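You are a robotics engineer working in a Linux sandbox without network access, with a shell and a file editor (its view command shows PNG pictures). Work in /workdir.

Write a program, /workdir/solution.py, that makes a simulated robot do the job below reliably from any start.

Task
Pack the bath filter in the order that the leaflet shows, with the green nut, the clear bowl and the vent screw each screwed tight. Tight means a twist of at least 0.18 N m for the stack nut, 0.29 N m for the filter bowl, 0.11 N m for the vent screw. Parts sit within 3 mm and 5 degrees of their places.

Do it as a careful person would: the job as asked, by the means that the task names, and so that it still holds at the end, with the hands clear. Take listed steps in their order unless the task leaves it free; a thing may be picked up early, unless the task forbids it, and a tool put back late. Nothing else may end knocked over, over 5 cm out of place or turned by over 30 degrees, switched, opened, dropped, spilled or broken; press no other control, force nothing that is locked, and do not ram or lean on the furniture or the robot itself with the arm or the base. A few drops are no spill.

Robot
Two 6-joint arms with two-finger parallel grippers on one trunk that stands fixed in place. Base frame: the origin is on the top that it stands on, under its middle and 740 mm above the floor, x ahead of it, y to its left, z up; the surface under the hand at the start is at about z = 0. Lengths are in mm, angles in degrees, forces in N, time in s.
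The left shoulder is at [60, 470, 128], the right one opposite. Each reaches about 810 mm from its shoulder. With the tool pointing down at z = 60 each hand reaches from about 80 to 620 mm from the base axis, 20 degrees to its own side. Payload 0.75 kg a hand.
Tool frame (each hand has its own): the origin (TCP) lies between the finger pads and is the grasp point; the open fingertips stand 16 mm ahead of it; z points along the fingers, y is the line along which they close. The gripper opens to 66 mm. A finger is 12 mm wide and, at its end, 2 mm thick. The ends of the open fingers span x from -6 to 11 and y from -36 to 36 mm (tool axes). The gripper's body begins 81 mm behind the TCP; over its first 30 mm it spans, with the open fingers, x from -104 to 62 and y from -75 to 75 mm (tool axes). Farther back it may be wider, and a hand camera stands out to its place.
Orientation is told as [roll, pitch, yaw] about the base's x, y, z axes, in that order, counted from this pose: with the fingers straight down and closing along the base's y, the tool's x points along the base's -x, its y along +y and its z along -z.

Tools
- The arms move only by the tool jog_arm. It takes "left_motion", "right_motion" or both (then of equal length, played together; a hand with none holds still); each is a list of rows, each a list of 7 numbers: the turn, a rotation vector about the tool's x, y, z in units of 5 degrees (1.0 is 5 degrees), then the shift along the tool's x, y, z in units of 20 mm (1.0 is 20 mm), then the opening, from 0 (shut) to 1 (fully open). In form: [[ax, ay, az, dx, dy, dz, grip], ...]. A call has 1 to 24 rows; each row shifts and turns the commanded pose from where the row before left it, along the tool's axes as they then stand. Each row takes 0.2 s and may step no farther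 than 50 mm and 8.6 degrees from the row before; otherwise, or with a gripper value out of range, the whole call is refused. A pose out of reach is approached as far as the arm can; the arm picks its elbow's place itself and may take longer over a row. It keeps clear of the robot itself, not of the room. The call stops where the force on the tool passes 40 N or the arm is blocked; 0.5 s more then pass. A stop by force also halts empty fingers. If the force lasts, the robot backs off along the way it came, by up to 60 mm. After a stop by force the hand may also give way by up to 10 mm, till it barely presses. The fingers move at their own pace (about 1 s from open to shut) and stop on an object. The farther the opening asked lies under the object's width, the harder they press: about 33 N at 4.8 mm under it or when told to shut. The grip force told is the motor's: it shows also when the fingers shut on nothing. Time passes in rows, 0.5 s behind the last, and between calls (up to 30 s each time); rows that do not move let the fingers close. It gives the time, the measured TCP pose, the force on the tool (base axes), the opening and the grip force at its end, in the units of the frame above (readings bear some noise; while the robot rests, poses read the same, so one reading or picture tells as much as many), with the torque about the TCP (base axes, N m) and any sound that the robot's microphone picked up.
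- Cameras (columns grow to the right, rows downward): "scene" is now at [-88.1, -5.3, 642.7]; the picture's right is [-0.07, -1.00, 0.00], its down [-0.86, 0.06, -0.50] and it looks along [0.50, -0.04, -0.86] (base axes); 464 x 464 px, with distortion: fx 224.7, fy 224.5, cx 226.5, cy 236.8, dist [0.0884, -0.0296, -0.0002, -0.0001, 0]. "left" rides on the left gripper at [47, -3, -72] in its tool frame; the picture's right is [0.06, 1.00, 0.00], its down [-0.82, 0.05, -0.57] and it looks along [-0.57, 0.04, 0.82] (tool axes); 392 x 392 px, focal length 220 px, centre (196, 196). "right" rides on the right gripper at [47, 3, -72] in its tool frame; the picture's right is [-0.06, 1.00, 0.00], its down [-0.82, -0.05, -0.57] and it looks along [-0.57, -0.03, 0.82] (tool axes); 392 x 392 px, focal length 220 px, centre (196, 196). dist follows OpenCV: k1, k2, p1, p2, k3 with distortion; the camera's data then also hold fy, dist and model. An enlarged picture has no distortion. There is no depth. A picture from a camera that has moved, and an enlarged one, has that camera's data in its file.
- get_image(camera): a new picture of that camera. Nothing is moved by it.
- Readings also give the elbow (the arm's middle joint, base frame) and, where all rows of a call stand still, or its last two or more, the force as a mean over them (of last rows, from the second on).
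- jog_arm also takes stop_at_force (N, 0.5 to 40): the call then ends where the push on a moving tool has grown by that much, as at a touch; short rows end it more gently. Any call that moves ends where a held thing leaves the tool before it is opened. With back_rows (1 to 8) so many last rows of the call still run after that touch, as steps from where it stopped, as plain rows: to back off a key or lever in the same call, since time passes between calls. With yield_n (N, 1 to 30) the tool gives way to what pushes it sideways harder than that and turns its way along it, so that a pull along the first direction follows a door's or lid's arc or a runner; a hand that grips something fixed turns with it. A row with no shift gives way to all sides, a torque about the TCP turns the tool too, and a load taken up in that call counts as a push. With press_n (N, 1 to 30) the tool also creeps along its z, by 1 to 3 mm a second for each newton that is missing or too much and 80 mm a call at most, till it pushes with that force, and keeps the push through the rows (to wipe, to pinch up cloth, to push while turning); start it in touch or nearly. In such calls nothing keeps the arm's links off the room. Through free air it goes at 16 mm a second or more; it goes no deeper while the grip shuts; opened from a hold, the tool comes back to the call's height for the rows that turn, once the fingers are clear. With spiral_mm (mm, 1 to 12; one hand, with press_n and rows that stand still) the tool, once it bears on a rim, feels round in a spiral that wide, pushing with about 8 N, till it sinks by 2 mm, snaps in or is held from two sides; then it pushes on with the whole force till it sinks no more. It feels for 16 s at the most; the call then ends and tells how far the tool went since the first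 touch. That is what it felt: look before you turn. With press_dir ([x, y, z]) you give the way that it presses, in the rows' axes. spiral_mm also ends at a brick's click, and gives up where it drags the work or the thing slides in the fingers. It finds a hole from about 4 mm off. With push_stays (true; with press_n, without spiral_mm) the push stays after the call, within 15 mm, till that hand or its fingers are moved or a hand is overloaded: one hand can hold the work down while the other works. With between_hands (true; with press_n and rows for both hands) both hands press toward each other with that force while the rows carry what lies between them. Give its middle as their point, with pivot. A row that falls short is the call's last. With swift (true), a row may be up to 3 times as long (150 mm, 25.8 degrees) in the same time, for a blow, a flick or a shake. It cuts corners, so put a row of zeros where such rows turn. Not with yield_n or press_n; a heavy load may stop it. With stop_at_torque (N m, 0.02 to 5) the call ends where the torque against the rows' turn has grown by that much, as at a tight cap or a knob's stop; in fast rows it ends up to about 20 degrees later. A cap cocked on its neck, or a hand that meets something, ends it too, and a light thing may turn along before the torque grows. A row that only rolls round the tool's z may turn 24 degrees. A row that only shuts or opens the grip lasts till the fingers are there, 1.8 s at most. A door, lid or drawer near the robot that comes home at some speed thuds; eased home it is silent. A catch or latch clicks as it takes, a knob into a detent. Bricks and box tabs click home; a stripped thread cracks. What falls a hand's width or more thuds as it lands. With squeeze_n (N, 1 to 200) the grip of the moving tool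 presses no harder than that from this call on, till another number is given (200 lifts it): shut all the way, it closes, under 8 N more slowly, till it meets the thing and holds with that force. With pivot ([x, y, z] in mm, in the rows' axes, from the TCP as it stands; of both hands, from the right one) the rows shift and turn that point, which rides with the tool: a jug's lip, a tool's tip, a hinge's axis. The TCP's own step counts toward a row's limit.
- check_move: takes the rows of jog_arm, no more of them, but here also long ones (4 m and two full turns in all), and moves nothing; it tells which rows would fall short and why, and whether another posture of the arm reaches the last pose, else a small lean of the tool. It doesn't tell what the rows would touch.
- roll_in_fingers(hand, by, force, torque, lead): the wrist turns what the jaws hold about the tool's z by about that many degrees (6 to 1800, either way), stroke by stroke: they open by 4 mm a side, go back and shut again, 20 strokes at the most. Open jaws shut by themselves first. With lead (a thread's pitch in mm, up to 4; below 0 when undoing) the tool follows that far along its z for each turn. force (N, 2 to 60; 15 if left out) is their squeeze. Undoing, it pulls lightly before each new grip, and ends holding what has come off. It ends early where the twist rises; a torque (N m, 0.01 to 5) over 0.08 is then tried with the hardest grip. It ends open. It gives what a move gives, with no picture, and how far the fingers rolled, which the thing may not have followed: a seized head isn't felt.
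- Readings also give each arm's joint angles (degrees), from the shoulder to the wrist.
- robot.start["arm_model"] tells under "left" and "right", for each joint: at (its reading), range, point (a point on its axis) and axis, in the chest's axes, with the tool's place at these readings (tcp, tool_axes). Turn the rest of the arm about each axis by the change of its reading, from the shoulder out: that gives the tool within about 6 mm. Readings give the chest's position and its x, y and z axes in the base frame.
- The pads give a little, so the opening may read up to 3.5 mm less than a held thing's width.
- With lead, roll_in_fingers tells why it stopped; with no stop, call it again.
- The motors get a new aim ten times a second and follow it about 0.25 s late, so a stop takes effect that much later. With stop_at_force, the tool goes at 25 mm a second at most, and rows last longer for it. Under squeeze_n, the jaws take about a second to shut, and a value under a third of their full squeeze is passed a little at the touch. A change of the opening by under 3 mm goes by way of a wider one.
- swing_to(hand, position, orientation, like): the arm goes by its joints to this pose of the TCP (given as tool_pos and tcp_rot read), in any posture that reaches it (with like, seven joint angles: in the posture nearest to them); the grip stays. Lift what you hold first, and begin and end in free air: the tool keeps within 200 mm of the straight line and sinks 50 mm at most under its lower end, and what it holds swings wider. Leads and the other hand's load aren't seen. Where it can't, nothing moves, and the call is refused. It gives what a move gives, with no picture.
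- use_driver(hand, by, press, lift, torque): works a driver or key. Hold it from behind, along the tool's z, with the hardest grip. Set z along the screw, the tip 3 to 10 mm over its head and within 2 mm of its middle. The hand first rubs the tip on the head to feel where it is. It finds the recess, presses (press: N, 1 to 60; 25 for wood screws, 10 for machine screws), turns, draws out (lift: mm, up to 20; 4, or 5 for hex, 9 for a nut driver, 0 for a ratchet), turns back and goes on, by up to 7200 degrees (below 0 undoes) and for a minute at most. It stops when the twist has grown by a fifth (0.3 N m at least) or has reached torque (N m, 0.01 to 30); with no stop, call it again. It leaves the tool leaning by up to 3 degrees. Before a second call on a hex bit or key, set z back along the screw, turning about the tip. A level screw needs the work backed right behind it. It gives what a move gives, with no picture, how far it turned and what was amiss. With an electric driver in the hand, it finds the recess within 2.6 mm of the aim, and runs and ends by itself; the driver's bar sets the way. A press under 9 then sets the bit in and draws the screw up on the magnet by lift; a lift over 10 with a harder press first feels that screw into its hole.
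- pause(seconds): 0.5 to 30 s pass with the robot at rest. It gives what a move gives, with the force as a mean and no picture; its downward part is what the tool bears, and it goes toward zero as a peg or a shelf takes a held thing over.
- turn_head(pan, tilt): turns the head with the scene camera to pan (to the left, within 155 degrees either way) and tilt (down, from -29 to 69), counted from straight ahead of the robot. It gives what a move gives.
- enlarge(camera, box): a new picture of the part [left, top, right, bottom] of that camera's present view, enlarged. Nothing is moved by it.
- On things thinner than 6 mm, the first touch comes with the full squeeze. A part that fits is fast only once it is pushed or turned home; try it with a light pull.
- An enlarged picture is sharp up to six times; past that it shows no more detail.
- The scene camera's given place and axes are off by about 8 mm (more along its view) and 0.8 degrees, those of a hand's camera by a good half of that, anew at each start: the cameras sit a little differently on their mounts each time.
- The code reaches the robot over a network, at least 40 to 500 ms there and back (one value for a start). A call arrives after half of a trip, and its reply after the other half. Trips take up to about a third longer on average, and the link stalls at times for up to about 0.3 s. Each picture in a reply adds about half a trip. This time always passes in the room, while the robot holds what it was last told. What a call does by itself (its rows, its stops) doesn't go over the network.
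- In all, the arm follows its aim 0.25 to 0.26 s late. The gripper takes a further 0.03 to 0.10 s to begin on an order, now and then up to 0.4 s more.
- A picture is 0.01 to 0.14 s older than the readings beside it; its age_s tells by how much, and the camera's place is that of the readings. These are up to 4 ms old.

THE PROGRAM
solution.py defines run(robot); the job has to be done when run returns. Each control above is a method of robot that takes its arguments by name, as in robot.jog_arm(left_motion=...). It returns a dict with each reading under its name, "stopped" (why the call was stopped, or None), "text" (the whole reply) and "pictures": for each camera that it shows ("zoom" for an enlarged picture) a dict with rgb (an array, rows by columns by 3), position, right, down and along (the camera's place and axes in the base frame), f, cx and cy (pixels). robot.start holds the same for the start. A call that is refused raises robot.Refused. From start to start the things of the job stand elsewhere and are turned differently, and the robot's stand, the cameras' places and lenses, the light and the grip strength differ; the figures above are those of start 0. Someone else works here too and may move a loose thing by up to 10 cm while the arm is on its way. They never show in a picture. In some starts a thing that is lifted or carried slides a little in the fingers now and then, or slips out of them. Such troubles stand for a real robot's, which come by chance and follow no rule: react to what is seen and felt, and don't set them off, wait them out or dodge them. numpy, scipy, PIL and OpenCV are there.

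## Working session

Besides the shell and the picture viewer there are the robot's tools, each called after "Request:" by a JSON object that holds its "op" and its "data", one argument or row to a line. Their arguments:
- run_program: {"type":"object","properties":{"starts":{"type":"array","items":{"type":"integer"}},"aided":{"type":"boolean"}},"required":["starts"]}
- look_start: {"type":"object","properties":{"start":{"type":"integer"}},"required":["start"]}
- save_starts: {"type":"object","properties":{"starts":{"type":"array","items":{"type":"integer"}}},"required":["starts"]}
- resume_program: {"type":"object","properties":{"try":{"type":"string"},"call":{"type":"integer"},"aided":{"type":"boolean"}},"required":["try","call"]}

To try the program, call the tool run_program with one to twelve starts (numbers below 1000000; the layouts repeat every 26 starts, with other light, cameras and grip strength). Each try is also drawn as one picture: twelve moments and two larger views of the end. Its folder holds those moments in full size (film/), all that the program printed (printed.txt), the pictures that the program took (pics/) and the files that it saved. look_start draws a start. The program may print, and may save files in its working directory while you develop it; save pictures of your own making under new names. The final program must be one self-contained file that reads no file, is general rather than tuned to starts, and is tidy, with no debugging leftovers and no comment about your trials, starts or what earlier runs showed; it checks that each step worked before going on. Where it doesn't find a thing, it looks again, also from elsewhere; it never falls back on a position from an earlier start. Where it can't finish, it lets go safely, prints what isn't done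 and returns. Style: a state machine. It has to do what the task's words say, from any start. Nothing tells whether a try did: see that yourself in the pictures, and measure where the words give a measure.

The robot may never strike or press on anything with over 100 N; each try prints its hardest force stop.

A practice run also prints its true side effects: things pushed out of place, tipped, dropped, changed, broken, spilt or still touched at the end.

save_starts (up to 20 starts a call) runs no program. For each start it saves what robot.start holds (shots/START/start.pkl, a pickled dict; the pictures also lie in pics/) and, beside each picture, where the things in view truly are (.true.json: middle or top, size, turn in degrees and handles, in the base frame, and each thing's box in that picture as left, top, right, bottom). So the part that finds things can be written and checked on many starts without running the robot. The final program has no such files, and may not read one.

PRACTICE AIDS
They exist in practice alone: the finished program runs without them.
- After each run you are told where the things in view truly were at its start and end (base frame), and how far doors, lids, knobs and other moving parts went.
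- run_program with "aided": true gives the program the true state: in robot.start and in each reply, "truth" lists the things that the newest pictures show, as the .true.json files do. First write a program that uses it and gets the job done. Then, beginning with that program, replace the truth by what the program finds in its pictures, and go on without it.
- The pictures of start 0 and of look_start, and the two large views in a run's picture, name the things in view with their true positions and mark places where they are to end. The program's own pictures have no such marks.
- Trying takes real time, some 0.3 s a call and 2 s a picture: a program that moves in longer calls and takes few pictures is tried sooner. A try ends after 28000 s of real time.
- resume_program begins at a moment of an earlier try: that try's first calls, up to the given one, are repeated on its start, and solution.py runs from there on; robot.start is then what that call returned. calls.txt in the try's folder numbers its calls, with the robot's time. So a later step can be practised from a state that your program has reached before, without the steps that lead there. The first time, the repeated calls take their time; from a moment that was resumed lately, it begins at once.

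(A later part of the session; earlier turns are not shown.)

Request:
{"op": "run_program", "data": {
  "starts": [116,117,118,119,120,121,122,123,124,125,131,138]
}}

```text
start 116: the program ran to its end; ended at 1610 s after 751 calls; force stops 0; side effects: none; picture: runs/045_start116/film.png
truly, at the start (base frame, mm): seal ring middle [425.0, 150.0, 14.0], turned -90.0 degrees; grid disc middle [124.0, 134.0, 4.0], turned 100.0 degrees; felt pad middle [119.0, -73.0, 4.0], turned -147.0 degrees; grid disc middle [325.0, 182.0, 4.0], turned 78.0 degrees; carbon pad middle [283.0, -327.0, 4.0], turned 139.0 degrees; grid disc middle [223.0, 211.0, 4.0], turned 141.0 degrees; felt pad middle [157.0, -241.0, 4.0], turned -164.0 degrees; grid disc middle [231.0, 142.0, 4.0], turned -94.0 degrees; carbon pad middle [202.0, 59.0, 4.0], turned 49.0 degrees; grid disc middle [423.0, 21.0, 4.0], turned 140.0 degrees; felt pad middle [303.0, -120.0, 4.0], turned -48.0 degrees; press disc middle [376.0, -89.0, 4.0], turned -83.0 degrees; stack nut middle [336.0, 118.0, 7.0], turned -60.0 degrees; filter bowl middle [396.0, -177.0, 65.0], turned 103.0 degrees; vent screw middle [113.0, -136.0, 11.0], turned 140.0 degrees; trial strip middle [317.0, 347.0, 14.0], turned -95.0 degrees
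truly, at the end (base frame, mm): seal ring middle [316.0, -1.0, 32.0], turned -70.0 degrees; grid disc middle [315.0, 1.0, 64.0], turned 79.0 degrees; felt pad middle [315.0, 0.0, 88.0], turned -167.0 degrees; grid disc middle [315.0, 0.0, 80.0], turned 53.0 degrees; carbon pad middle [315.0, -1.0, 104.0], turned 148.0 degrees; grid disc middle [315.0, 0.0, 96.0], turned 118.0 degrees; felt pad middle [315.0, -1.0, 120.0], turned 172.0 degrees; grid disc middle [315.0, 0.0, 48.0], turned -106.0 degrees; carbon pad middle [315.0, 0.0, 72.0], turned 37.0 degrees; grid disc middle [315.0, 1.0, 112.0], turned 79.0 degrees; felt pad middle [315.0, 0.0, 56.0], turned -43.0 degrees; press disc middle [315.0, 1.0, 128.0], turned -60.0 degrees; stack nut middle [315.0, 0.0, 139.0], turned 90.0 degrees; filter bowl middle [315.0, 0.0, 99.0], turned 117.0 degrees; vent screw middle [315.0, 0.0, 168.0], turned 20.0 degrees; trial rack middle [305.0, 580.0, 70.0], turned -90.0 degrees
The filter is packed, and its nut, bowl and vent screw are tight.
ended at step 15 peak MB 250 cpu 38

start 117: the program ran to its end; ended at 1436 s after 864 calls; force stops 0; side effects: none; picture: runs/045_start117/film.png
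truly, at the start (base frame, mm): seal ring middle [475.0, 100.0, 14.0], turned -90.0 degrees; grid disc middle [395.0, 151.0, 4.0], turned 44.0 degrees; felt pad middle [245.0, -24.0, 4.0], turned 45.0 degrees; grid disc middle [314.0, 194.0, 4.0], turned 12.0 degrees; carbon pad middle [240.0, -157.0, 4.0], turned -167.0 degrees; grid disc middle [208.0, 142.0, 4.0], turned -82.0 degrees; felt pad middle [158.0, -108.0, 4.0], turned 138.0 degrees; grid disc middle [348.0, -191.0, 4.0], turned 20.0 degrees; carbon pad middle [290.0, -342.0, 4.0], turned -68.0 degrees; grid disc middle [136.0, 159.0, 4.0], turned -82.0 degrees; felt pad middle [92.0, -198.0, 4.0], turned -61.0 degrees; press disc middle [488.0, 15.0, 4.0], turned 93.0 degrees; stack nut middle [471.0, -131.0, 7.0], turned 14.0 degrees; filter bowl middle [436.0, -315.0, 65.0], turned -121.0 degrees; vent screw middle [285.0, 86.0, 11.0], turned 9.0 degrees; trial strip middle [265.0, 292.0, 14.0], turned -93.0 degrees
truly, at the end (base frame, mm): seal ring middle [365.0, -50.0, 32.0], turned -69.0 degrees; grid disc middle [365.0, -51.0, 80.0], turned 27.0 degrees; felt pad middle [365.0, -50.0, 56.0], turned 31.0 degrees; grid disc middle [365.0, -51.0, 64.0], turned 11.0 degrees; carbon pad middle [365.0, -51.0, 72.0], turned -155.0 degrees; grid disc middle [365.0, -50.0, 112.0], turned -83.0 degrees; felt pad middle [365.0, -50.0, 88.0], turned 134.0 degrees; grid disc middle [365.0, -50.0, 48.0], turned 31.0 degrees; carbon pad middle [365.0, -50.0, 104.0], turned -60.0 degrees; grid disc middle [365.0, -50.0, 96.0], turned -107.0 degrees; felt pad middle [365.0, -49.0, 120.0], turned -109.0 degrees; press disc middle [365.0, -50.0, 128.0], turned 99.0 degrees; stack nut middle [365.0, -50.0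, 139.0], turned -134.0 degrees; filter bowl middle [365.0, -50.0, 99.0], turned -108.0 degrees; vent screw middle [365.0, -50.0, 168.0], turned -93.0 degrees; trial rack middle [355.0, 530.0, 70.0], turned -90.0 degrees
The filter is packed, and its nut, bowl and vent screw are tight.
ended at step 15 peak MB 250 cpu 39

start 118: the program ran to its end; ended at 1490 s after 755 calls; force stops 0; side effects: none; picture: runs/045_start118/film.png
truly, at the start (base frame, mm): seal ring middle [425.0, 150.0, 14.0], turned -90.0 degrees; grid disc middle [161.0, 57.0, 4.0], turned 17.0 degrees; felt pad middle [241.0, -209.0, 4.0], turned -87.0 degrees; grid disc middle [205.0, 217.0, 4.0], turned -70.0 degrees; carbon pad middle [377.0, -175.0, 4.0], turned -67.0 degrees; grid disc middle [199.0, -129.0, 4.0], turned 22.0 degrees; felt pad middle [345.0, 112.0, 4.0], turned 167.0 degrees; grid disc middle [283.0, -130.0, 4.0], turned 80.0 degrees; carbon pad middle [426.0, 58.0, 4.0], turned 12.0 degrees; grid disc middle [254.0, 125.0, 4.0], turned -174.0 degrees; felt pad middle [388.0, -78.0, 4.0], turned 104.0 degrees; press disc middle [404.0, -273.0, 4.0], turned 74.0 degrees; stack nut middle [148.0, -211.0, 7.0], turned -11.0 degrees; filter bowl middle [70.0, -262.0, 65.0], turned -176.0 degrees; vent screw middle [117.0, -27.0, 11.0], turned -89.0 degrees; trial strip middle [317.0, 347.0, 14.0], turned -95.0 degrees
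truly, at the end (base frame, mm): seal ring middle [315.0, 0.0, 32.0], turned -72.0 degrees; grid disc middle [315.0, -1.0, 48.0], turned -4.0 degrees; felt pad middle [315.0, 1.0, 56.0], turned -80.0 degrees; grid disc middle [315.0, 0.0, 112.0], turned -86.0 degrees; carbon pad middle [315.0, 0.0, 104.0], turned -50.0 degrees; grid disc middle [315.0, 1.0, 96.0], turned 17.0 degrees; felt pad middle [315.0, -1.0, 120.0], turned 151.0 degrees; grid disc middle [315.0, 0.0, 80.0], turned 84.0 degrees; carbon pad middle [315.0, 1.0, 72.0], turned 19.0 degrees; grid disc middle [315.0, 0.0, 64.0], turned 175.0 degrees; felt pad middle [316.0, 0.0, 88.0], turned 106.0 degrees; press disc middle [315.0, -1.0, 128.0], turned 106.0 degrees; stack nut middle [315.0, 0.0, 138.0], turned -105.0 degrees; filter bowl middle [315.0, 0.0, 99.0], turned 156.0 degrees; vent screw middle [315.0, 0.0, 168.0], turned 154.0 degrees; trial rack middle [305.0, 580.0, 70.0], turned -90.0 degrees
The filter is packed, and its nut, bowl and vent screw are tight.
ended at step 15 peak MB 254 cpu 36

start 119: the program ran to its end; ended at 1480 s after 773 calls; force stops 0; side effects: none; picture: runs/045_start119/film.png
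truly, at the start (base frame, mm): seal ring middle [475.0, 100.0, 14.0], turned -90.0 degrees; grid disc middle [210.0, 109.0, 4.0], turned -176.0 degrees; felt pad middle [292.0, 77.0, 4.0], turned 126.0 degrees; grid disc middle [395.0, 94.0, 4.0], turned 80.0 degrees; carbon pad middle [222.0, -19.0, 4.0], turned -21.0 degrees; grid disc middle [403.0, -186.0, 4.0], turned -133.0 degrees; felt pad middle [112.0, -61.0, 4.0], turned -37.0 degrees; grid disc middle [512.0, 241.0, 4.0], turned 114.0 degrees; carbon pad middle [344.0, -260.0, 4.0], turned -103.0 degrees; grid disc middle [362.0, 193.0, 4.0], turned -25.0 degrees; felt pad middle [125.0, -183.0, 4.0], turned 1.0 degrees; press disc middle [233.0, -311.0, 4.0], turned 70.0 degrees; stack nut middle [260.0, -212.0, 7.0], turned -22.0 degrees; filter bowl middle [428.0, -264.0, 65.0], turned -88.0 degrees; vent screw middle [464.0, 1.0, 11.0], turned -1.0 degrees; trial strip middle [299.0, 292.0, 14.0], turned -93.0 degrees
truly, at the end (base frame, mm): seal ring middle [365.0, -49.0, 32.0], turned -75.0 degrees; grid disc middle [365.0, -50.0, 48.0], turned 167.0 degrees; felt pad middle [365.0, -50.0, 56.0], turned 117.0 degrees; grid disc middle [365.0, -51.0, 112.0], turned 53.0 degrees; carbon pad middle [365.0, -50.0, 72.0], turned -38.0 degrees; grid disc middle [365.0, -50.0, 80.0], turned -79.0 degrees; felt pad middle [365.0, -50.0, 88.0], turned -65.0 degrees; grid disc middle [365.0, -50.0, 96.0], turned 32.0 degrees; carbon pad middle [365.0, -50.0, 104.0], turned -105.0 degrees; grid disc middle [365.0, -51.0, 64.0], turned -51.0 degrees; felt pad middle [365.0, -50.0, 120.0], turned -22.0 degrees; press disc middle [365.0, -50.0, 128.0], turned 51.0 degrees; stack nut middle [365.0,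 -50.0, 139.0], turned 169.0 degrees; filter bowl middle [365.0, -50.0, 99.0], turned -106.0 degrees; vent screw middle [365.0, -50.0, 168.0], turned -165.0 degrees; trial rack middle [355.0, 530.0, 70.0], turned -90.0 degrees
The filter is packed, and its nut, bowl and vent screw are tight.
ended at step 15 peak MB 250 cpu 38

start 120: the program ran to its end; ended at 1593 s after 793 calls; force stops 0; side effects: none; picture: runs/045_start120/film.png
truly, at the start (base frame, mm): seal ring middle [425.0, 0.0, 14.0], turned -90.0 degrees; grid disc middle [161.0, 68.0, 4.0], turned -100.0 degrees; felt pad middle [408.0, -116.0, 4.0], turned 147.0 degrees; grid disc middle [410.0, -197.0, 4.0], turned 97.0 degrees; carbon pad middle [419.0, -488.0, 4.0], turned -8.0 degrees; grid disc middle [190.0, -24.0, 4.0], turned -69.0 degrees; felt pad middle [406.0, -402.0, 4.0], turned 70.0 degrees; grid disc middle [256.0, -250.0, 4.0], turned 113.0 degrees; carbon pad middle [74.0, -258.0, 4.0], turned -173.0 degrees; grid disc middle [298.0, 19.0, 4.0], turned 36.0 degrees; felt pad middle [183.0, -117.0, 4.0], turned -153.0 degrees; press disc middle [279.0, -334.0, 4.0], turned 23.0 degrees; stack nut middle [241.0, -472.0, 7.0], turned -59.0 degrees; filter bowl middle [400.0, -288.0, 65.0], turned 94.0 degrees; vent screw middle [322.0, -232.0, 11.0], turned 114.0 degrees; trial rack middle [305.0, 430.0, 70.0], turned -90.0 degrees
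truly, at the end (base frame, mm): seal ring middle [315.0, -151.0, 32.0], turned -116.0 degrees; grid disc middle [314.0, -150.0, 80.0], turned -127.0 degrees; felt pad middle [315.0, -150.0, 120.0], turned -49.0 degrees; grid disc middle [315.0, -150.0, 112.0], turned -16.0 degrees; carbon pad middle [314.0, -150.0, 72.0], turned 46.0 degrees; grid disc middle [315.0, -150.0, 48.0], turned -91.0 degrees; felt pad middle [314.0, -150.0, 88.0], turned 112.0 degrees; grid disc middle [315.0, -150.0, 96.0], turned 108.0 degrees; carbon pad middle [315.0, -150.0, 104.0], turned 119.0 degrees; grid disc middle [315.0, -150.0, 64.0], turned 28.0 degrees; felt pad middle [315.0, -150.0, 56.0], turned -171.0 degrees; press disc middle [315.0, -150.0, 128.0], turned 31.0 degrees; stack nut middle [315.0, -150.0, 139.0], turned 160.0 degrees; filter bowl middle [315.0, -150.0, 99.0], turned 110.0 degrees; vent screw middle [315.0, -150.0, 168.0], turned -68.0 degrees; trial rack middle [305.0, 430.0, 70.0], turned -90.0 degrees
The filter is packed, and its nut, bowl and vent screw are tight.
ended at step 15 peak MB 252 cpu 44

start 121: the program ran to its end; ended at 1491 s after 845 calls; force stops 0; side effects: none; picture: runs/045_start121/film.png
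truly, at the start (base frame, mm): seal ring middle [475.0, 100.0, 14.0], turned -90.0 degrees; grid disc middle [308.0, 60.0, 4.0], turned 58.0 degrees; felt pad middle [116.0, -197.0, 4.0], turned 31.0 degrees; grid disc middle [549.0, 213.0, 4.0], turned -136.0 degrees; carbon pad middle [132.0, -277.0, 4.0], turned -165.0 degrees; grid disc middle [169.0, 162.0, 4.0], turned 161.0 degrees; felt pad middle [285.0, -178.0, 4.0], turned -149.0 degrees; grid disc middle [382.0, 151.0, 4.0], turned 155.0 degrees; carbon pad middle [426.0, -358.0, 4.0], turned -98.0 degrees; grid disc middle [380.0, 62.0, 4.0], turned 84.0 degrees; felt pad middle [118.0, -47.0, 4.0], turned 141.0 degrees; press disc middle [467.0, -133.0, 4.0], turned -82.0 degrees; stack nut middle [182.0, -104.0, 7.0], turned -26.0 degrees; filter bowl middle [475.0, 18.0, 65.0], turned 174.0 degrees; vent screw middle [375.0, 91.0, 10.0], turned -86.0 degrees; trial strip middle [299.0, 292.0, 14.0], turned -93.0 degrees
truly, at the end (base frame, mm): seal ring middle [365.0, -49.0, 32.0], turned -70.0 degrees; grid disc middle [365.0, -50.0, 48.0], turned 46.0 degrees; felt pad middle [365.0, -51.0, 88.0], turned 56.0 degrees; grid disc middle [365.0, -50.0, 112.0], turned 143.0 degrees; carbon pad middle [365.0, -50.0, 104.0], turned 121.0 degrees; grid disc middle [365.0, -50.0, 80.0], turned 133.0 degrees; felt pad middle [365.0, -50.0, 120.0], turned -148.0 degrees; grid disc middle [365.0, -50.0, 64.0], turned 142.0 degrees; carbon pad middle [365.0, -50.0, 72.0], turned -58.0 degrees; grid disc middle [365.0, -51.0, 96.0], turned 87.0 degrees; felt pad middle [365.0, -51.0, 56.0], turned 114.0 degrees; press disc middle [365.0, -50.0, 128.0], turned -60.0 degrees; stack nut middle [365.0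, -50.0, 139.0], turned 88.0 degrees; filter bowl middle [365.0, -50.0, 99.0], turned 131.0 degrees; vent screw middle [365.0, -50.0, 168.0], turned 1.0 degrees; trial rack middle [355.0, 530.0, 70.0], turned -90.0 degrees
The filter is packed, and its nut, bowl and vent screw are tight.
ended at step 15 peak MB 251 cpu 55

start 122: the program ran to its end; ended at 2122 s after 1293 calls; force stops 0; side effects: none; picture: runs/045_start122/film.png
truly, at the start (base frame, mm): seal ring middle [475.0, 100.0, 14.0], turned -90.0 degrees; grid disc middle [157.0, -34.0, 4.0], turned 151.0 degrees; felt pad middle [422.0, -371.0, 4.0], turned 105.0 degrees; grid disc middle [200.0, 81.0, 4.0], turned 70.0 degrees; carbon pad middle [382.0, -253.0, 4.0], turned -32.0 degrees; grid disc middle [364.0, 123.0, 4.0], turned 19.0 degrees; felt pad middle [466.0, -97.0, 4.0], turned 51.0 degrees; grid disc middle [254.0, -159.0, 4.0], turned -107.0 degrees; carbon pad middle [254.0, -231.0, 4.0], turned -21.0 degrees; grid disc middle [159.0, -136.0, 4.0], turned 148.0 degrees; felt pad middle [291.0, -368.0, 4.0], turned 97.0 degrees; press disc middle [455.0, -233.0, 4.0], turned -161.0 degrees; stack nut middle [446.0, 14.0, 7.0], turned -170.0 degrees; filter bowl middle [288.0, -38.0, 65.0], turned -59.0 degrees; vent screw middle [372.0, -175.0, 11.0], turned 151.0 degrees; trial strip middle [265.0, 292.0, 14.0], turned -93.0 degrees
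truly, at the end (base frame, mm): seal ring middle [364.0, -49.0, 32.0], turned -76.0 degrees; grid disc middle [365.0, -50.0, 48.0], turned 124.0 degrees; felt pad middle [365.0, -50.0, 88.0], turned 144.0 degrees; grid disc middle [365.0, -50.0, 64.0], turned 49.0 degrees; carbon pad middle [365.0, -50.0, 72.0], turned -17.0 degrees; grid disc middle [365.0, -50.0, 80.0], turned 10.0 degrees; felt pad middle [365.0, -50.0, 120.0], turned 13.0 degrees; grid disc middle [365.0, -51.0, 112.0], turned -127.0 degrees; carbon pad middle [365.0, -50.0, 104.0], turned -66.0 degrees; grid disc middle [365.0, -50.0, 96.0], turned 170.0 degrees; felt pad middle [366.0, -50.0, 56.0], turned 124.0 degrees; press disc middle [365.0, -50.0, 128.0], turned -151.0 degrees; stack nut middle [365.0, -50.0, 138.0], turned -3.0 degrees; filter bowl middle [365.0, -50.0, 99.0], turned -74.0 degrees; vent screw middle [365.0, -50.0, 168.0], turned 121.0 degrees; trial rack middle [355.0, 530.0, 70.0], turned -90.0 degrees
The filter is packed, and its nut, bowl and vent screw are tight.
ended at step 15 peak MB 251 cpu 63

start 123: the program ran to its end; ended at 1317 s after 770 calls; force stops 0; side effects: none; picture: runs/045_start123/film.png
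truly, at the start (base frame, mm): seal ring middle [475.0, 0.0, 14.0], turned -90.0 degrees; grid disc middle [182.0, -110.0, 4.0], turned -171.0 degrees; felt pad middle [346.0, -272.0, 4.0], turned -2.0 degrees; grid disc middle [458.0, -106.0, 4.0], turned 0.0 degrees; carbon pad middle [96.0, -185.0, 4.0], turned -81.0 degrees; grid disc middle [393.0, 106.0, 4.0], turned -71.0 degrees; felt pad middle [344.0, -459.0, 4.0], turned 159.0 degrees; grid disc middle [112.0, 36.0, 4.0], turned -84.0 degrees; carbon pad middle [193.0, -185.0, 4.0], turned 45.0 degrees; grid disc middle [349.0, -22.0, 4.0], turned -129.0 degrees; felt pad middle [429.0, -306.0, 4.0], turned 19.0 degrees; press disc middle [280.0, -312.0, 4.0], turned -26.0 degrees; stack nut middle [200.0, 20.0, 7.0], turned 158.0 degrees; filter bowl middle [469.0, -218.0, 65.0], turned -109.0 degrees; vent screw middle [253.0, -128.0, 11.0], turned -89.0 degrees; trial rack middle [355.0, 430.0, 70.0], turned -90.0 degrees
truly, at the end (base frame, mm): seal ring middle [365.0, -150.0, 32.0], turned -120.0 degrees; grid disc middle [365.0, -150.0, 48.0], turned 159.0 degrees; felt pad middle [365.0, -150.0, 88.0], turned -1.0 degrees; grid disc middle [364.0, -150.0, 112.0], turned -36.0 degrees; carbon pad middle [365.0, -150.0, 72.0], turned -154.0 degrees; grid disc middle [365.0, -150.0, 80.0], turned -84.0 degrees; felt pad middle [365.0, -150.0, 120.0], turned -176.0 degrees; grid disc middle [365.0, -150.0, 96.0], turned -122.0 degrees; carbon pad middle [365.0, -150.0, 104.0], turned 68.0 degrees; grid disc middle [365.0, -149.0, 64.0], turned -141.0 degrees; felt pad middle [366.0, -150.0, 56.0], turned 40.0 degrees; press disc middle [365.0, -150.0, 128.0], turned -33.0 degrees; stack nut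 middle [365.0, -150.0, 138.0], turned -75.0 degrees; filter bowl middle [365.0, -150.0, 99.0], turned -99.0 degrees; vent screw middle [365.0, -150.0, 168.0], turned 145.0 degrees; trial rack middle [355.0, 430.0, 70.0], turned -90.0 degrees
The filter is packed, and its nut, bowl and vent screw are tight.
ended at step 15 peak MB 251 cpu 35

start 124: the program ran to its end; ended at 1710 s after 787 calls; force stops 0; side effects: none; picture: runs/045_start124/film.png
truly, at the start (base frame, mm): seal ring middle [475.0, 50.0, 14.0], turned -90.0 degrees; grid disc middle [160.0, 22.0, 4.0], turned 86.0 degrees; felt pad middle [203.0, -107.0, 4.0], turned -179.0 degrees; grid disc middle [382.0, 136.0, 4.0], turned 166.0 degrees; carbon pad middle [292.0, -97.0, 4.0], turned 11.0 degrees; grid disc middle [325.0, -207.0, 4.0], turned -29.0 degrees; felt pad middle [167.0, -189.0, 4.0], turned 27.0 degrees; grid disc middle [260.0, 181.0, 4.0], turned -158.0 degrees; carbon pad middle [481.0, -92.0, 4.0], turned -55.0 degrees; grid disc middle [337.0, 13.0, 4.0], turned -94.0 degrees; felt pad middle [404.0, 36.0, 4.0], turned -72.0 degrees; press disc middle [276.0, -346.0, 4.0], turned 43.0 degrees; stack nut middle [307.0, 93.0, 7.0], turned -93.0 degrees; filter bowl middle [479.0, -312.0, 65.0], turned -26.0 degrees; vent screw middle [260.0, 73.0, 11.0], turned -142.0 degrees; trial strip middle [265.0, 242.0, 14.0], turned -93.0 degrees
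truly, at the end (base frame, mm): seal ring middle [365.0, -99.0, 32.0], turned -115.0 degrees; grid disc middle [365.0, -99.0, 48.0], turned 59.0 degrees; felt pad middle [365.0, -100.0, 120.0], turned 122.0 degrees; grid disc middle [365.0, -100.0, 96.0], turned 74.0 degrees; carbon pad middle [364.0, -100.0, 104.0], turned 43.0 degrees; grid disc middle [364.0, -100.0, 80.0], turned -33.0 degrees; felt pad middle [365.0, -100.0, 88.0], turned -17.0 degrees; grid disc middle [365.0, -100.0, 112.0], turned 162.0 degrees; carbon pad middle [365.0, -100.0, 72.0], turned -36.0 degrees; grid disc middle [365.0, -100.0, 64.0], turned -104.0 degrees; felt pad middle [364.0, -100.0, 56.0], turned -76.0 degrees; press disc middle [364.0, -100.0, 127.0], turned 44.0 degrees; stack nut middle [365.0, -100.0, 138.0], turned 97.0 degrees; filter bowl middle [365.0, -100.0, 99.0], turned -4.0 degrees; vent screw middle [365.0, -100.0, 168.0], turned 98.0 degrees; trial rack middle [355.0, 480.0, 70.0], turned -90.0 degrees
The filter is packed, and its nut, bowl and vent screw are tight.
ended at step 15 peak MB 249 cpu 37

start 125: the program ran to its end; ended at 1505 s after 755 calls; force stops 0; side effects: none; picture: runs/045_start125/film.png
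truly, at the start (base frame, mm): seal ring middle [475.0, 0.0, 14.0], turned -90.0 degrees; grid disc middle [289.0, 31.0, 4.0], turned -157.0 degrees; felt pad middle [482.0, -358.0, 4.0], turned -171.0 degrees; grid disc middle [215.0, -104.0, 4.0], turned 61.0 degrees; carbon pad middle [227.0, -419.0, 4.0], turned -55.0 degrees; grid disc middle [183.0, 14.0, 4.0], turned 42.0 degrees; felt pad middle [308.0, -267.0, 4.0], turned -120.0 degrees; grid disc middle [133.0, -198.0, 4.0], turned -177.0 degrees; carbon pad middle [327.0, -44.0, 4.0], turned -41.0 degrees; grid disc middle [237.0, -299.0, 4.0], turned 174.0 degrees; felt pad middle [442.0, -433.0, 4.0], turned -167.0 degrees; press disc middle [398.0, -309.0, 4.0], turned 94.0 degrees; stack nut middle [457.0, -99.0, 7.0], turned -147.0 degrees; filter bowl middle [472.0, -211.0, 65.0], turned 178.0 degrees; vent screw middle [489.0, -292.0, 11.0], turned 16.0 degrees; trial rack middle [355.0, 430.0, 70.0], turned -90.0 degrees
truly, at the end (base frame, mm): seal ring middle [365.0, -150.0, 32.0], turned -122.0 degrees; grid disc middle [365.0, -150.0, 80.0], turned -176.0 degrees; felt pad middle [366.0, -150.0, 88.0], turned -140.0 degrees; grid disc middle [365.0, -150.0, 48.0], turned 40.0 degrees; carbon pad middle [365.0, -150.0, 104.0], turned -114.0 degrees; grid disc middle [365.0, -150.0, 64.0], turned 16.0 degrees; felt pad middle [365.0, -150.0, 56.0], turned -111.0 degrees; grid disc middle [365.0, -150.0, 96.0], turned 146.0 degrees; carbon pad middle [365.0, -149.0, 72.0], turned -64.0 degrees; grid disc middle [365.0, -150.0, 112.0], turned 159.0 degrees; felt pad middle [366.0, -150.0, 120.0], turned -100.0 degrees; press disc middle [365.0, -150.0, 128.0], turned 116.0 degrees;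 stack nut middle [365.0, -150.0, 139.0], turned 37.0 degrees; filter bowl middle [365.0, -150.0, 99.0], turned -176.0 degrees; vent screw middle [365.0, -150.0, 168.0], turned 170.0 degrees; trial rack middle [355.0, 430.0, 70.0], turned -90.0 degrees
The filter is packed, and its nut, bowl and vent screw are tight.
ended at step 15 peak MB 249 cpu 36

start 131: the program ran to its end; ended at 1525 s after 875 calls; force stops 0; side effects: none; picture: runs/045_start131/film.png
truly, at the start (base frame, mm): seal ring middle [425.0, 0.0, 14.0], turned -90.0 degrees; grid disc middle [494.0, 132.0, 4.0], turned 112.0 degrees; felt pad middle [132.0, -92.0, 4.0], turned 54.0 degrees; grid disc middle [285.0, 20.0, 4.0], turned 83.0 degrees; carbon pad middle [267.0, -48.0, 4.0], turned 95.0 degrees; grid disc middle [364.0, 89.0, 4.0], turned 127.0 degrees; felt pad middle [44.0, -340.0, 4.0], turned 151.0 degrees; grid disc middle [197.0, 88.0, 4.0], turned -84.0 degrees; carbon pad middle [426.0, -99.0, 4.0], turned 149.0 degrees; grid disc middle [389.0, -270.0, 4.0], turned 36.0 degrees; felt pad middle [211.0, -401.0, 4.0], turned 52.0 degrees; press disc middle [277.0, -294.0, 4.0], turned 27.0 degrees; stack nut middle [229.0, -127.0, 7.0], turned -9.0 degrees; filter bowl middle [310.0, -415.0, 65.0], turned 109.0 degrees; vent screw middle [391.0, -346.0, 11.0], turned 66.0 degrees; trial rack middle [305.0, 430.0, 70.0], turned -90.0 degrees
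truly, at the end (base frame, mm): seal ring middle [315.0, -149.0, 32.0], turned -119.0 degrees; grid disc middle [315.0, -150.0, 112.0], turned 73.0 degrees; felt pad middle [315.0, -150.0, 56.0], turned 28.0 degrees; grid disc middle [314.0, -150.0, 64.0], turned 73.0 degrees; carbon pad middle [315.0, -150.0, 72.0], turned 79.0 degrees; grid disc middle [316.0, -150.0, 96.0], turned 118.0 degrees; felt pad middle [315.0, -150.0, 120.0], turned -67.0 degrees; grid disc middle [315.0, -150.0, 80.0], turned -107.0 degrees; carbon pad middle [315.0, -150.0, 104.0], turned 146.0 degrees; grid disc middle [315.0, -149.0, 48.0], turned 57.0 degrees; felt pad middle [316.0, -150.0, 88.0], turned -170.0 degrees; press disc middle [315.0, -150.0, 128.0], turned 50.0 degrees; stack nut middle [315.0, -150.0, 138.0], turned 92.0 degrees; filter bowl middle [315.0, -150.0, 99.0], turned 145.0 degrees; vent screw middle [315.0, -150.0, 168.0], turned 28.0 degrees; trial rack middle [305.0, 430.0, 70.0], turned -90.0 degrees
The filter is packed, and its nut, bowl and vent screw are tight.
ended at step 15 peak MB 250 cpu 40

start 138: the program ran to its end; ended at 1499 s after 949 calls; force stops 0; side effects: none; picture: runs/045_start138/film.png
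truly, at the start (base frame, mm): seal ring middle [475.0, 150.0, 14.0], turned -90.0 degrees; grid disc middle [160.0, 76.0, 4.0], turned 139.0 degrees; felt pad middle [456.0, -210.0, 4.0], turned 57.0 degrees; grid disc middle [275.0, 75.0, 4.0], turned -5.0 degrees; carbon pad middle [190.0, -277.0, 4.0], turned 83.0 degrees; grid disc middle [479.0, 20.0, 4.0], turned -12.0 degrees; felt pad middle [384.0, -104.0, 4.0], turned 6.0 degrees; grid disc middle [359.0, 126.0, 4.0], turned -6.0 degrees; carbon pad middle [480.0, -110.0, 4.0], turned 40.0 degrees; grid disc middle [350.0, -180.0, 4.0], turned 134.0 degrees; felt pad middle [154.0, -126.0, 4.0], turned -26.0 degrees; press disc middle [489.0, -331.0, 4.0], turned 125.0 degrees; stack nut middle [361.0, 208.0, 7.0], turned -73.0 degrees; filter bowl middle [291.0, -35.0, 65.0], turned 171.0 degrees; vent screw middle [311.0, -107.0, 11.0], turned -27.0 degrees; trial strip middle [299.0, 342.0, 14.0], turned -93.0 degrees
truly, at the end (base frame, mm): seal ring middle [365.0, 0.0, 32.0], turned -72.0 degrees; grid disc middle [365.0, 0.0, 80.0], turned 125.0 degrees; felt pad middle [365.0, 0.0, 120.0], turned 80.0 degrees; carbon pad middle [365.0, 0.0, 104.0], turned 43.0 degrees; grid disc middle [365.0, 0.0, 64.0], turned -24.0 degrees; felt pad middle [366.0, 0.0, 56.0], turned 14.0 degrees; grid disc middle [365.0, 1.0, 96.0], turned -11.0 degrees; carbon pad middle [365.0, 0.0, 72.0], turned 56.0 degrees; grid disc middle [365.0, 0.0, 112.0], turned 146.0 degrees; felt pad middle [365.0, 0.0, 88.0], turned -44.0 degrees; press disc middle [365.0, 0.0, 128.0], turned 167.0 degrees; stack nut middle [365.0, 0.0, 139.0], turned 108.0 degrees; filter bowl middle [236.0, 4.0, 27.0], turned -103.0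 degrees; vent screw middle [311.0, -107.0, 11.0], turned -27.0 degrees; rectifier middle [285.0, -635.0, 59.0], turned -90.0 degrees; thumb nut middle [235.0, 430.0, 7.0], turned -90.0 degrees
Not done: filter bowl, vent screw
ended at step 13 peak MB 251 cpu 55
```

```bash
cd /workdir; python3 dig.py 045 | cut -c1-600; awk '/== choose 13/{f=1} f' runs/045_start138/log.txt | grep -v "rod \[v" | cut -c1-170 | head -70
```

```text
045_start116 set_aside11@396 held12@442=['2.58', '0.24', '-0.04', '0.46', '0.64', '0.45']
    tw {12: '0.64', 13: '0.07 0.07 0.73', 14: '0.26 0.18 0.21 0.39'} placed {0: (-0.26, 0.49), 12: (-0.35, 0.69), 13: (-0.63, 0.45), 14: (-0.14, 0.58)}
045_start117 align9@417 held9@422=['0.38', '-0.16', '0.46', '6.33', '0.66', '0.92'] back_off10@458 set_aside14@752
    tw {12: '-0.01 0.41', 13: '0.06 0.09 0.83', 14: '0.36'} placed {0: (-0.38, 0.52), 12: (0.44, 0.87), 13: (0.27, 0.3), 14: (-0.45, 0.59)}
045_start118 align2@150 align6@277 held13@582=['2.56', '0.47', '0.6', '0.54', '0.58', '0.48'] held14@664=['3.68', '0.55', '0.73', '2.58', '0.56', '0.44']
    tw {12: '0.26 0.16 0.11 0.02 0.52', 13: '0.51', 14: '0.30'} placed {0: (-0.29, 0.56), 12: (-0.32, 0.69), 13: (0.54, 0.42), 14: (-0.4, 0.55)}
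045_start119 align9@350 held13@567=['0.74', '0.23', '4.76', '0.09', '0.57', '0.48'] set_aside14@659
    tw {12: '0.14 0.18 0.36', 13: '0.51', 14: '0.48'} placed {0: (-0.24, 0.59), 12: (-0.32, 0.69), 13: (0.4, 0.5), 14: (-0.47, 0.63)}
045_start120 search6@268 align8@352 set_aside9@381 set_aside14@683 ODD[set_aside14@687]
    tw {12: '0.49', 13: '0.10 0.11 0.64', 14: '0.25 0.38'} placed {0: (-0.29, 0.58), 12: (-0.48, 0.66), 13: (0.09, 0.46), 14: (-1.53, 0.67)}
045_start121 survey0@50 held0@119=['-1.99', '-0.28', '1.81', '0.88', '0.77', '0.47'] align11@470 set_aside13@624 set_aside14@726
    tw {12: '0.50', 13: '0.06 0.64', 14: '0.26 0.21 0.25 0.26 0.28'} placed {0: (0.05, 0.52), 12: (-0.33, 0.73), 13: (0.54, 0.42), 14: (-0.21, 0.56)}
045_start122 set_aside0@66 align0@92 align3@208 align3@221 align3@231 back_off5@289 align7@389 align7@398 align7@406 align7@414 align7@422 align7@434 align7@445 align7@459 align7@471 align7@482 align7@492 align7@500 align9@582 align9@590 align9@598 align9@609 align9@619 align9@632 align9@647 align9@656 align9@666 align9@674 align9@686 align9@697 align9@709 align9@719 set_aside9@725 align9@743 align9@756 align9@764 align9@774 align9@786 align9@798 align9@807 align9@818 align9@826 align9@837 align9@848 align9@862 align9@873 set_aside12@972
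    tw {12: '0.48', 13: '0.69', 14: '0.45'} placed {0: (-0.69, 0.48), 12: (-0.69, 0.56), 13: (-0.07, 0.42), 14: (-0.28, 0.54)}
045_start123 held2@162=['0.08', '-0.78', '-2.55', '0.85', '0.74', '0.40'] held4@220=['2.09', '-0.34', '-3.38', '0.97', '0.71', '0.47'] held6@291=['0.92', '-0.66', '-2.27', '0.91', '0.73', '0.49'] set_aside9@368
    tw {12: '0.42', 13: '0.68', 14: '0.23 0.23 0.25 0.23 0.31'} placed {0: (-0.76, 0.44), 12: (-0.29, 0.53), 13: (0.19, 0.41), 14: (0.03, 0.64)}
045_start124 set_aside7@298 set_aside9@369 set_aside12@470
    tw {12: '0.24 0.15 0.09 -0.01 0.41', 13: '0.77', 14: '0.26 0.21 0.26 0.34'} placed {0: (0.48, 0.47), 12: (-0.23, 0.77), 13: (-0.51, 0.5), 14: (0.1, 0.64)}
045_start125 ODD[grasp8@316] back_off8@316 held13@577=['0.27', '-0.57', '4.48', '0.59', '0.59', '0.43']
    tw {12: '0.18 0.13 0.06 0.04 0.40', 13: '0.72', 14: '0.27'} placed {0: (-0.26, 0.45), 12: (-0.12, 0.73), 13: (0.47, 0.48), 14: (-0.49, 0.6)}
045_start131 set_aside9@372 align9@399 align9@410 align9@420 set_aside10@475 ODD[set_aside10@479] align12@562
    tw {12: '0.53', 13: '0.11 0.10 0.05 0.69', 14: '0.25 0.24 0.22 0.38'} placed {0: (-0.16, 0.5), 12: (0.02, 0.76), 13: (-0.78, 0.36), 14: (-0.11, 0.67)}
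045_start138 align0@80 align0@89 align0@98 align0@109 align0@119 align0@127 align0@136 align0@147 align0@155 align0@163 align0@171 align0@185 held0@190=['-0.33', '0.11', '0.11', '0.18', '0.76', '0.48'] align0@198 align0@207 set_aside0@213 align0@230 align4@369 align10@565 align10@573 align10@582 align11@620 search13@759 search13@769 search13@814 search13@859 search13@904 search13@949 give_up13@949
    tw {12: '0.56'} placed {0: (0.04, 0.54), 12: (-0.38, 0.65)}
 759 1146.3 == choose 13
 759 1146.3 == search 13
 769    0.0 search ((vent, [ 312. -105.])) [v112]
 769    0.0 == choose 13
 769    0.0 == search 13
 814 1241.9 search ((vent, [ 312. -105.])) [v113]
 814 1241.9 == choose 13
 814 1241.9 == search 13
 859 1328.0 search ((vent, [ 312. -105.])) [v114]
 859 1328.0 == choose 13
 859 1328.0 == search 13
 904 1413.6 search ((vent, [ 312. -105.])) [v115]
 904 1413.6 == choose 13
 904 1413.6 == search 13
 949 1499.2 search ((vent, [ 312. -105.])) [v116]
 949 1499.2 == choose 13
 949 1499.2 == search 13
 949 1499.2 == give_up 13
```

```bash
cd /workdir && awk '$1>=0 && $1<=100' runs/045_start138/log.txt | grep -v "rod \[v" | cut -c1-420 | head -48; grep -E "choose |aside|error|entered" runs/045_start138/log.txt | awk '$1>100 && $1<260' | cut -c1-100 | head -60; ls runs/045_start138/film
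```

```text
   0    0.0 == survey 0
  48   92.0 misfit 0.61 head [364.89   1.94   0.  ] 0.64 ((seal, [474. 152.]), (grid, [274.  76.]), (grid, [479.  22.]), (grid, [159.  77.]), (grid, [358. 128.]), (grid, [ 351. -179.]), (felt, [ 384. -103.]), (felt, [ 154. -125.]), (felt, [ 458. -209.]), (carb, [ 481. -108.]), (carb, [ 191. -276.]), (pres, [ 492. -330.]), (stac, [359. 210.]), (vent, [ 312. -105.]))
  48   92.0 == gauge 0
  51    0.0 rod right [-0.08  0.05 -0.61] [v1]
  55    0.0 rod left [-0.23 -0.15 -0.09] [v2]
  56  123.3 == choose 0
  56  123.3 choose seal ring left [474.48 152.22  13.8 ] 7.33 -77.48 29.00 False
  56  123.3 == approach 0
  59    0.0 look ([0.78 1.05 3.11], 1.00, 0.83, 0.00, 0.00) () [v3]
  59    0.0 == grasp 0
  61    0.0 rod ([-0.57  3.39  2.98], 1.00, 0.85) [v4]
  62  132.4   sink [ 1.07 -0.22  2.47]
  62  132.4   centre [ 1.07 -0.22  2.47]
  62  132.4 force [-7.5  5.1  0.7]
  63  134.0 shut 55.20 [ 0.85 -0.76  3.65]
  64  135.7 == carry 0
  65  139.9 == align 0
  71    0.0   error left [-0.69 -0.5  -0.9 ]
  71    0.0   error right [ 0.11 -0.07  0.13]
  71    0.0 held 55.20 ([-1.52 -1.    4.72], 0.78, 0.75, 0.58)
  71    0.0 == insert 0
  73  150.8   sink [ 0.06  0.93 -1.05]
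  74  151.7   sink [1.87 1.09 1.18]
  74  151.7   centre [1.87 1.09 1.18]
  75  152.6   centre [1.6  0.91 1.07]
  76  153.5   centre [-0.41  0.38  0.17]
  77  154.4   centre [-0.07  0.56  0.17]
  78  155.3   centre [-0.07  0.56  0.07]
  80  157.8 entered [-4.19 -0.35 -3.82]
  80  157.8 == align 0
  85    0.0   error left [-0.83 -0.58 -0.96]
  85    0.0   error right None
  85    0.0 held 55.20 ([ 0.16 -0.24 -0.08], 0.60, 0.75, 0.50)
  85    0.0 == insert 0
  87  162.7   sink [-0.45 -0.49  0.2 ]
  87  162.7   centre [-0.45 -0.49  0.2 ]
  88  163.6   centre [ 0.39 -0.12  0.7 ]
  89  165.2 entered [-4.29 -0.06 -3.3 ]
  89  165.2 == align 0
  94    0.0   error left [-0.68 -0.46 -0.94]
  94    0.0   error right [ 0.02 -0.01  0.05]
  94    0.0 held 55.20 ([-0.33  0.24  0.33], 0.03, 0.76, 0.55)
  94    0.0 == insert 0
  96  170.1   sink [-1.02 -0.9   0.2 ]
  96  170.1   centre [-1.02 -0.9   0.2 ]
  97  170.9   centre [0.07 0.02 0.9 ]
  98  172.6 entered [-4.07  0.16 -2.89]
  98  172.6 == align 0
 103    0.0   error left [-0.41 -0.28 -1.14]
 103    0.0   error right [ 0.19 -0.13  0.4 ]
 109  181.9 entered [-3.49  0.54 -2.91]
 114    0.0   error left [-0.6  -0.41 -0.94]
 114    0.0   error right None
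 119  190.7 entered [-4.21  0.06 -3.26]
 124    0.0   error left [-0.63 -0.44 -0.89]
 124    0.0   error right [ 0.38 -0.25  0.07]
 127  197.1 entered [-3.18  0.72 -3.12]
 132    0.0   error left [-0.47 -0.33 -0.55]
 132    0.0   error right [ 0.23 -0.15  0.13]
 136  204.7 entered [-3.43  1.01 -3.08]
 141    0.0   error left [-0.49 -0.34 -1.19]
 141    0.0   error right [ 0.18 -0.12  0.08]
 147  214.2 entered [-3.33  0.19 -3.04]
 152    0.0   error left [-0.64 -0.45 -0.97]
 152    0.0   error right [ 0.12 -0.08 -0.04]
 155  220.7 entered [-3.45  0.28 -3.51]
 160    0.0   error left [-0.61 -0.43 -0.97]
 160    0.0   error right None
 163  227.2 entered [-3.34  0.98 -2.51]
 168    0.0   error left [-0.59 -0.41 -0.86]
 168    0.0   error right [ 0.09 -0.06  0.21]
 171  234.0 entered [-3.27  0.93 -3.29]
 176    0.0   error left [-0.69 -0.48 -1.08]
 176    0.0   error right [ 0.18 -0.12 -0.08]
 185  246.0 entered [-2.92  0.08 -3.02]
 190    0.0   error left [-0.65 -0.44 -1.36]
 190    0.0   error right [ 0.18 -0.12 -0.22]
 198  257.1 entered [-2.78  0.27 -1.01]
 203    0.0   error left [-0.61 -0.42 -0.97]
 203    0.0   error right [ 0.1  -0.07  0.01]
 207  264.9 entered [-2.7   0.68 -2.7 ]
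 212    0.0   error left [-0.8  -0.55 -1.  ]
 212    0.0   error right [ 0.05 -0.04  0.01]
 213  270.3 == set_aside 0
 213  270.3 aside [ 245.  -170.     1.8] -73.88
 220  284.1 == choose 0
 220  284.1 choose seal ring left [ 246.86 -171.33    1.8 ] 8.00 -73.76 29.00 False
 236    0.0   error left [-0.86 -0.62 -0.79]
 236    0.0   error right [-0.15  0.1   0.31]
 244  313.9 entered [-0.09 -0.13  6.09]
 255  322.4 == choose 1
 259    0.0 choose grid disc right [274.23  75.77   4.  ] 8.00 68.57 24.00 False
00_0s.png
01_44s.png
02_119s.png
03_192s.png
04_297s.png
05_458s.png
06_630s.png
07_818s.png
08_1009s.png
09_1160s.png
10_1332s.png
11_1499s.png
```

View /workdir/runs/045_start138/film.png

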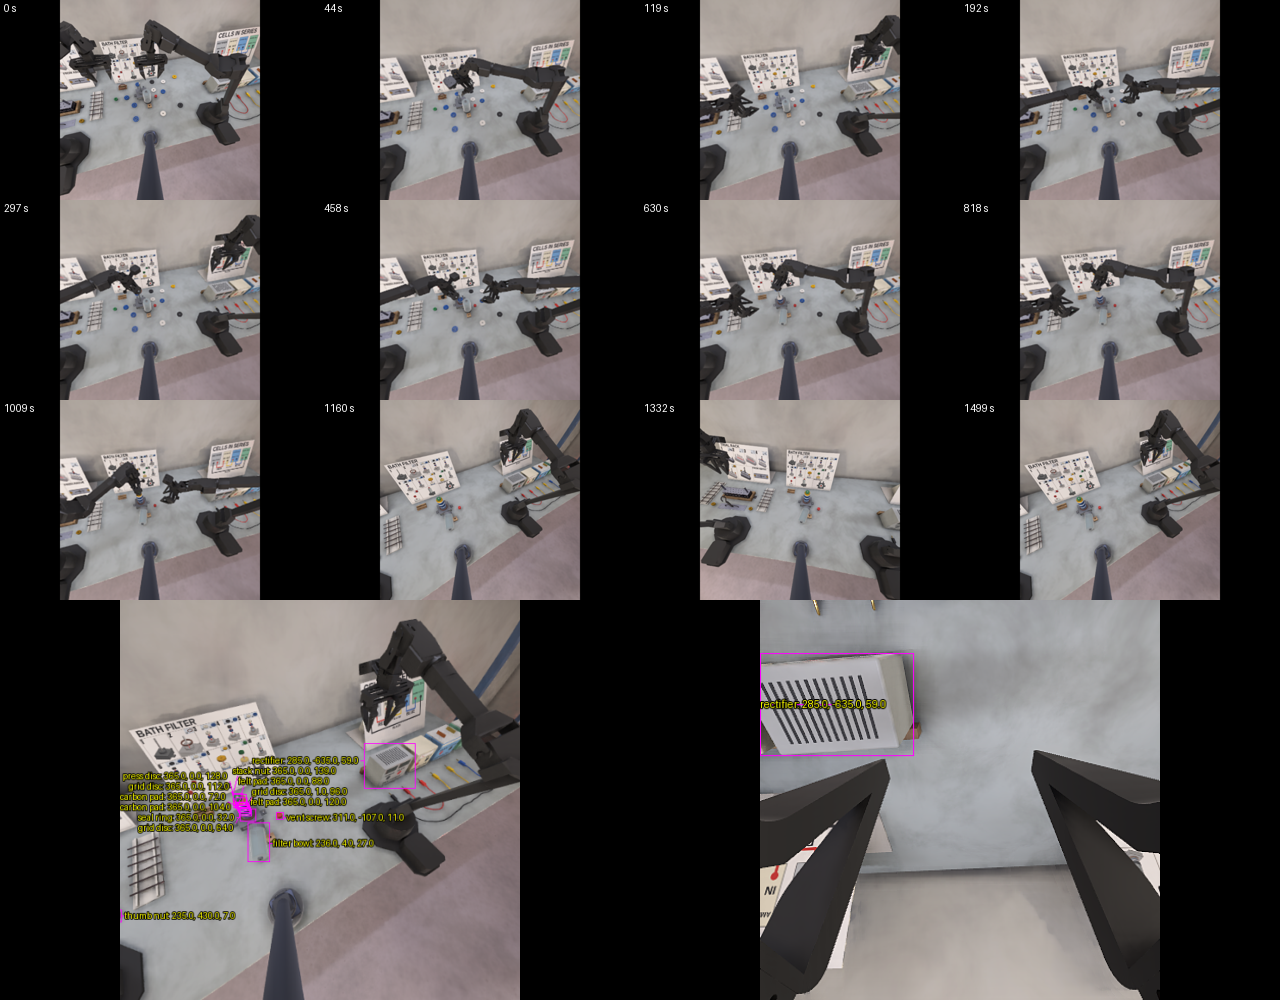

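```bash
cd /workdir && awk '$1==78||$1==79||$1==80||$1==89||$1==98||$1==109||$1==244||$1==245||$1==246' runs/045_start138/replies.txt | cut -c1-200; awk '$1>=230 && $1<=250' runs/045_start138/log.txt | grep -E "held|entered|sink" | cut -c1-100; echo; grep -E "== insert|error|entered|held|choose " runs/045_start122/log.txt | awk '$1>370 && $1<740' | grep -v "== insert" | awk '/error/{e=e" "$4 substr($0,index($0,"["));next}{print substr($0,1,5) substr($0,12,75) e; e=""}' | cut -c1-150 | head -40; grep -E " rod (right|left)" runs/045_start122/log.txt
```

```text
78 jog_arm {'left_motion': 1} left_tool_pos=[360.8, -2.1, 53.0] left_tcp_rot=[1.4, -29.3, -60.5] left_force=[-1.1, 1.3, -2.5] left_moment=[-0.2, -0.21, -0.02] left_width=55.2 left_grip_force=33.4 left
79 jog_arm {'left_motion': 1} left_tool_pos=[361.5, -0.9, 52.7] left_tcp_rot=[1.3, -29.2, -60.2] left_force=[-1.9, 3.7, -2.0] left_moment=[-0.33, -0.13, -0.02] left_width=55.2 left_grip_force=33.0 lef
80 jog_arm {'left_motion': 5} left_tool_pos=[363.2, -4.8, 52.9] left_tcp_rot=[0.9, -32.6, -59.4] left_force=[4.6, -7.1, 7.1] left_moment=[0.13, 0.62, -0.26] left_width=55.2 left_grip_force=33.2 left_j
89 jog_arm {'left_motion': 5} left_tool_pos=[363.1, -4.8, 52.5] left_tcp_rot=[0.8, -31.6, -59.7] left_force=[4.8, -6.4, 6.8] left_moment=[0.03, 0.65, -0.29] left_width=55.2 left_grip_force=32.8 left_j
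98 jog_arm {'left_motion': 5} left_tool_pos=[363.5, -6.2, 51.9] left_tcp_rot=[0.7, -31.0, -59.4] left_force=[5.3, -7.5, 7.2] left_moment=[0.04, 0.67, -0.27] left_width=55.2 left_grip_force=32.6 left_j
109 jog_arm {'left_motion': 5} left_tool_pos=[361.1, -3.5, 52.0] left_tcp_rot=[0.6, -31.7, -59.7] left_force=[4.6, -6.5, 7.6] left_moment=[0.0, 0.82, -0.18] left_width=55.2 left_grip_force=32.8 left_j
244 jog_arm {'left_motion': 5} left_tool_pos=[359.8, -0.1, 53.0] left_tcp_rot=[2.7, -32.7, -62.6] left_force=[3.9, -7.1, 0.9] left_moment=[0.29, 0.16, -0.01] left_width=54.9 left_grip_force=33.4 left_
245 jog_arm {'left_motion': 1} left_tool_pos=[360.5, -1.1, 51.7] left_tcp_rot=[2.8, -30.7, -61.9] left_force=[-6.7, 11.5, 2.6] left_moment=[-0.43, 0.01, -0.04] left_width=54.9 left_grip_force=32.8 lef
246 jog_arm {'left_motion': 1} left_tool_pos=[360.4, -1.1, 51.6] left_tcp_rot=[2.8, -30.6, -61.8] left_force=[4.8, -5.9, 1.0] left_moment=[-0.33, 0.06, -0.17] left_width=54.9 left_grip_force=33.1 left
 236    0.0 held 54.90 ([-0.87 -0.7  -1.69], 1.27, 0.80, 0.70)
 238  307.8   sink [ 0.18 -0.49 -0.16]
 244  313.9 entered [-0.09 -0.13  6.09]
 245  314.8   sink [-0.61 -0.18 -2.16]
 246  315.7   sink [-0.52 -0.1  -2.06]

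 382  held 40.80 ([-0.87 -2.85  3.11], 0.86, 0.72, 0.76) left[ 0.06  0.04 -0.21] right[ 0.12 -0.09 -0.39]
 389  entered [-0.97  0.27  1.68]
 394  held 40.80 ([ 2.33 -2.34  2.07], 0.47, 0.72, 0.78) left[ 0.09  0.06 -0.54] right[ 0.07 -0.05 -0.11]
 398  entered [-0.75  0.08  1.41]
 403  held 40.80 ([ 2.71 -2.28  1.24], 0.36, 0.72, 0.78) left[0.17 0.11 0.02] right[ 0.07 -0.05 -0.16]
 406  entered [-1.51  0.21  1.62]
 411  held 40.80 ([ 2.34 -2.36  2.3 ], 0.21, 0.71, 0.77) left[ 0.09  0.06 -0.68] right[ 0.04 -0.03 -0.07]
 414  entered [-1.1   0.4   1.43]
 419  held 40.80 ([ 2.82 -2.33  1.02], 0.27, 0.71, 0.78) left[0.2  0.14 0.01] right[ 0.08 -0.06 -0.41]
 422  entered [-0.79 -0.24  1.8 ]
 427  held 40.80 ([ 2.48 -2.57  2.04], 0.30, 0.72, 0.82) left[ 0.07  0.05 -0.18] right[-0.05  0.04 -0.46]
 434  entered [-0.6   0.46  1.77]
 439  held 40.80 ([ 2.57 -2.28  1.88], 0.46, 0.71, 0.85) left[ 0.11  0.08 -0.2 ] right[-0.08  0.06 -0.49]
 445  entered [-0.78  0.53  1.48]
 450  held 40.80 ([ 2.75 -2.82  1.72], 0.37, 0.71, 0.91) left[ 0.    0.   -0.65] right[-0.06  0.04 -0.42]
 459  entered [-0.39 -0.45  1.43]
 464  held 40.80 ([ 2.47 -2.25  2.2 ], 0.49, 0.72, 0.83) left[ 0.29  0.2  -0.02] right[ 0.03 -0.02 -0.32]
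 471  entered [-0.93  0.15  1.61]
 476  held 40.80 ([ 2.39 -2.48  2.32], 0.40, 0.71, 0.86) left[ 0.12  0.08 -0.55] right[ 0.06 -0.05 -0.44]
 482  entered [-0.48  0.66  1.41]
 487  held 40.80 ([ 2.92 -2.55  1.86], 0.16, 0.72, 0.82) left[ 0.12  0.08 -0.48] right[ 0.04 -0.03 -0.4 ]
 492  entered [-1.4   0.45  1.59]
 497  held 40.80 ([ 2.42 -2.4   1.73], 0.20, 0.70, 0.82) left[ 0.08  0.05 -0.57] right[-0.    0.   -0.41]
 500  entered [-1.17  0.3   1.47]
 505  held 40.80 ([ 2.18 -2.53  2.07], 0.29, 0.71, 0.85) left[ 0.06  0.04 -0.11] right[ 0.08 -0.06 -0.39]
 509  entered [ 0.74 -0.59  5.11]
 532  == choose 8
 532  choose carbon pad right [ 262.   -229.75    4.  ] 7.17 99.94 24.00 False
 547  held 39.00 ([-0.91  0.6  -1.12], 0.32, 0.68, 0.82) right[-0.14  0.11  0.  ] left[-0.31 -0.19 -0.22]
 552  entered [ 0.71 -0.28  6.07]
 559  == choose 9
 559  choose grid disc left [ 261.22 -157.2     4.  ] 7.50 -42.21 24.00 False
 574  held 37.80 ([ 0.7  -2.67  1.32], 0.56, 0.72, 0.81) left[ 0.08  0.06 -0.63] right[ 0.28 -0.21 -0.71]
 582  entered [-0.71  0.15  1.56]
 587  held 37.80 ([ 2.63 -2.18  2.02], 0.42, 0.72, 0.79) left[-0.02 -0.01 -0.59] right[ 0.18 -0.14 -0.82]
 590  entered [-1.05  0.28  1.57]
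 595  held 37.80 ([ 2.41 -1.95  1.47], 0.26, 0.72, 0.76) left[0.26 0.17 0.09] right[ 0.22 -0.16 -0.74]
 598  entered [-1.13  0.04  1.7 ]
 603  held 37.80 ([ 2.24 -2.52  1.62], 0.27, 0.72, 0.76) left[ 0.19  0.13 -0.21] right[ 0.2  -0.15 -0.73]
 609  entered [-1.2   0.37  1.85]
  53    0.0 rod right [-2.67  2.01  1.11] [v1]
  57    0.0 rod left [-0.24 -0.14 -0.34] [v2]
```

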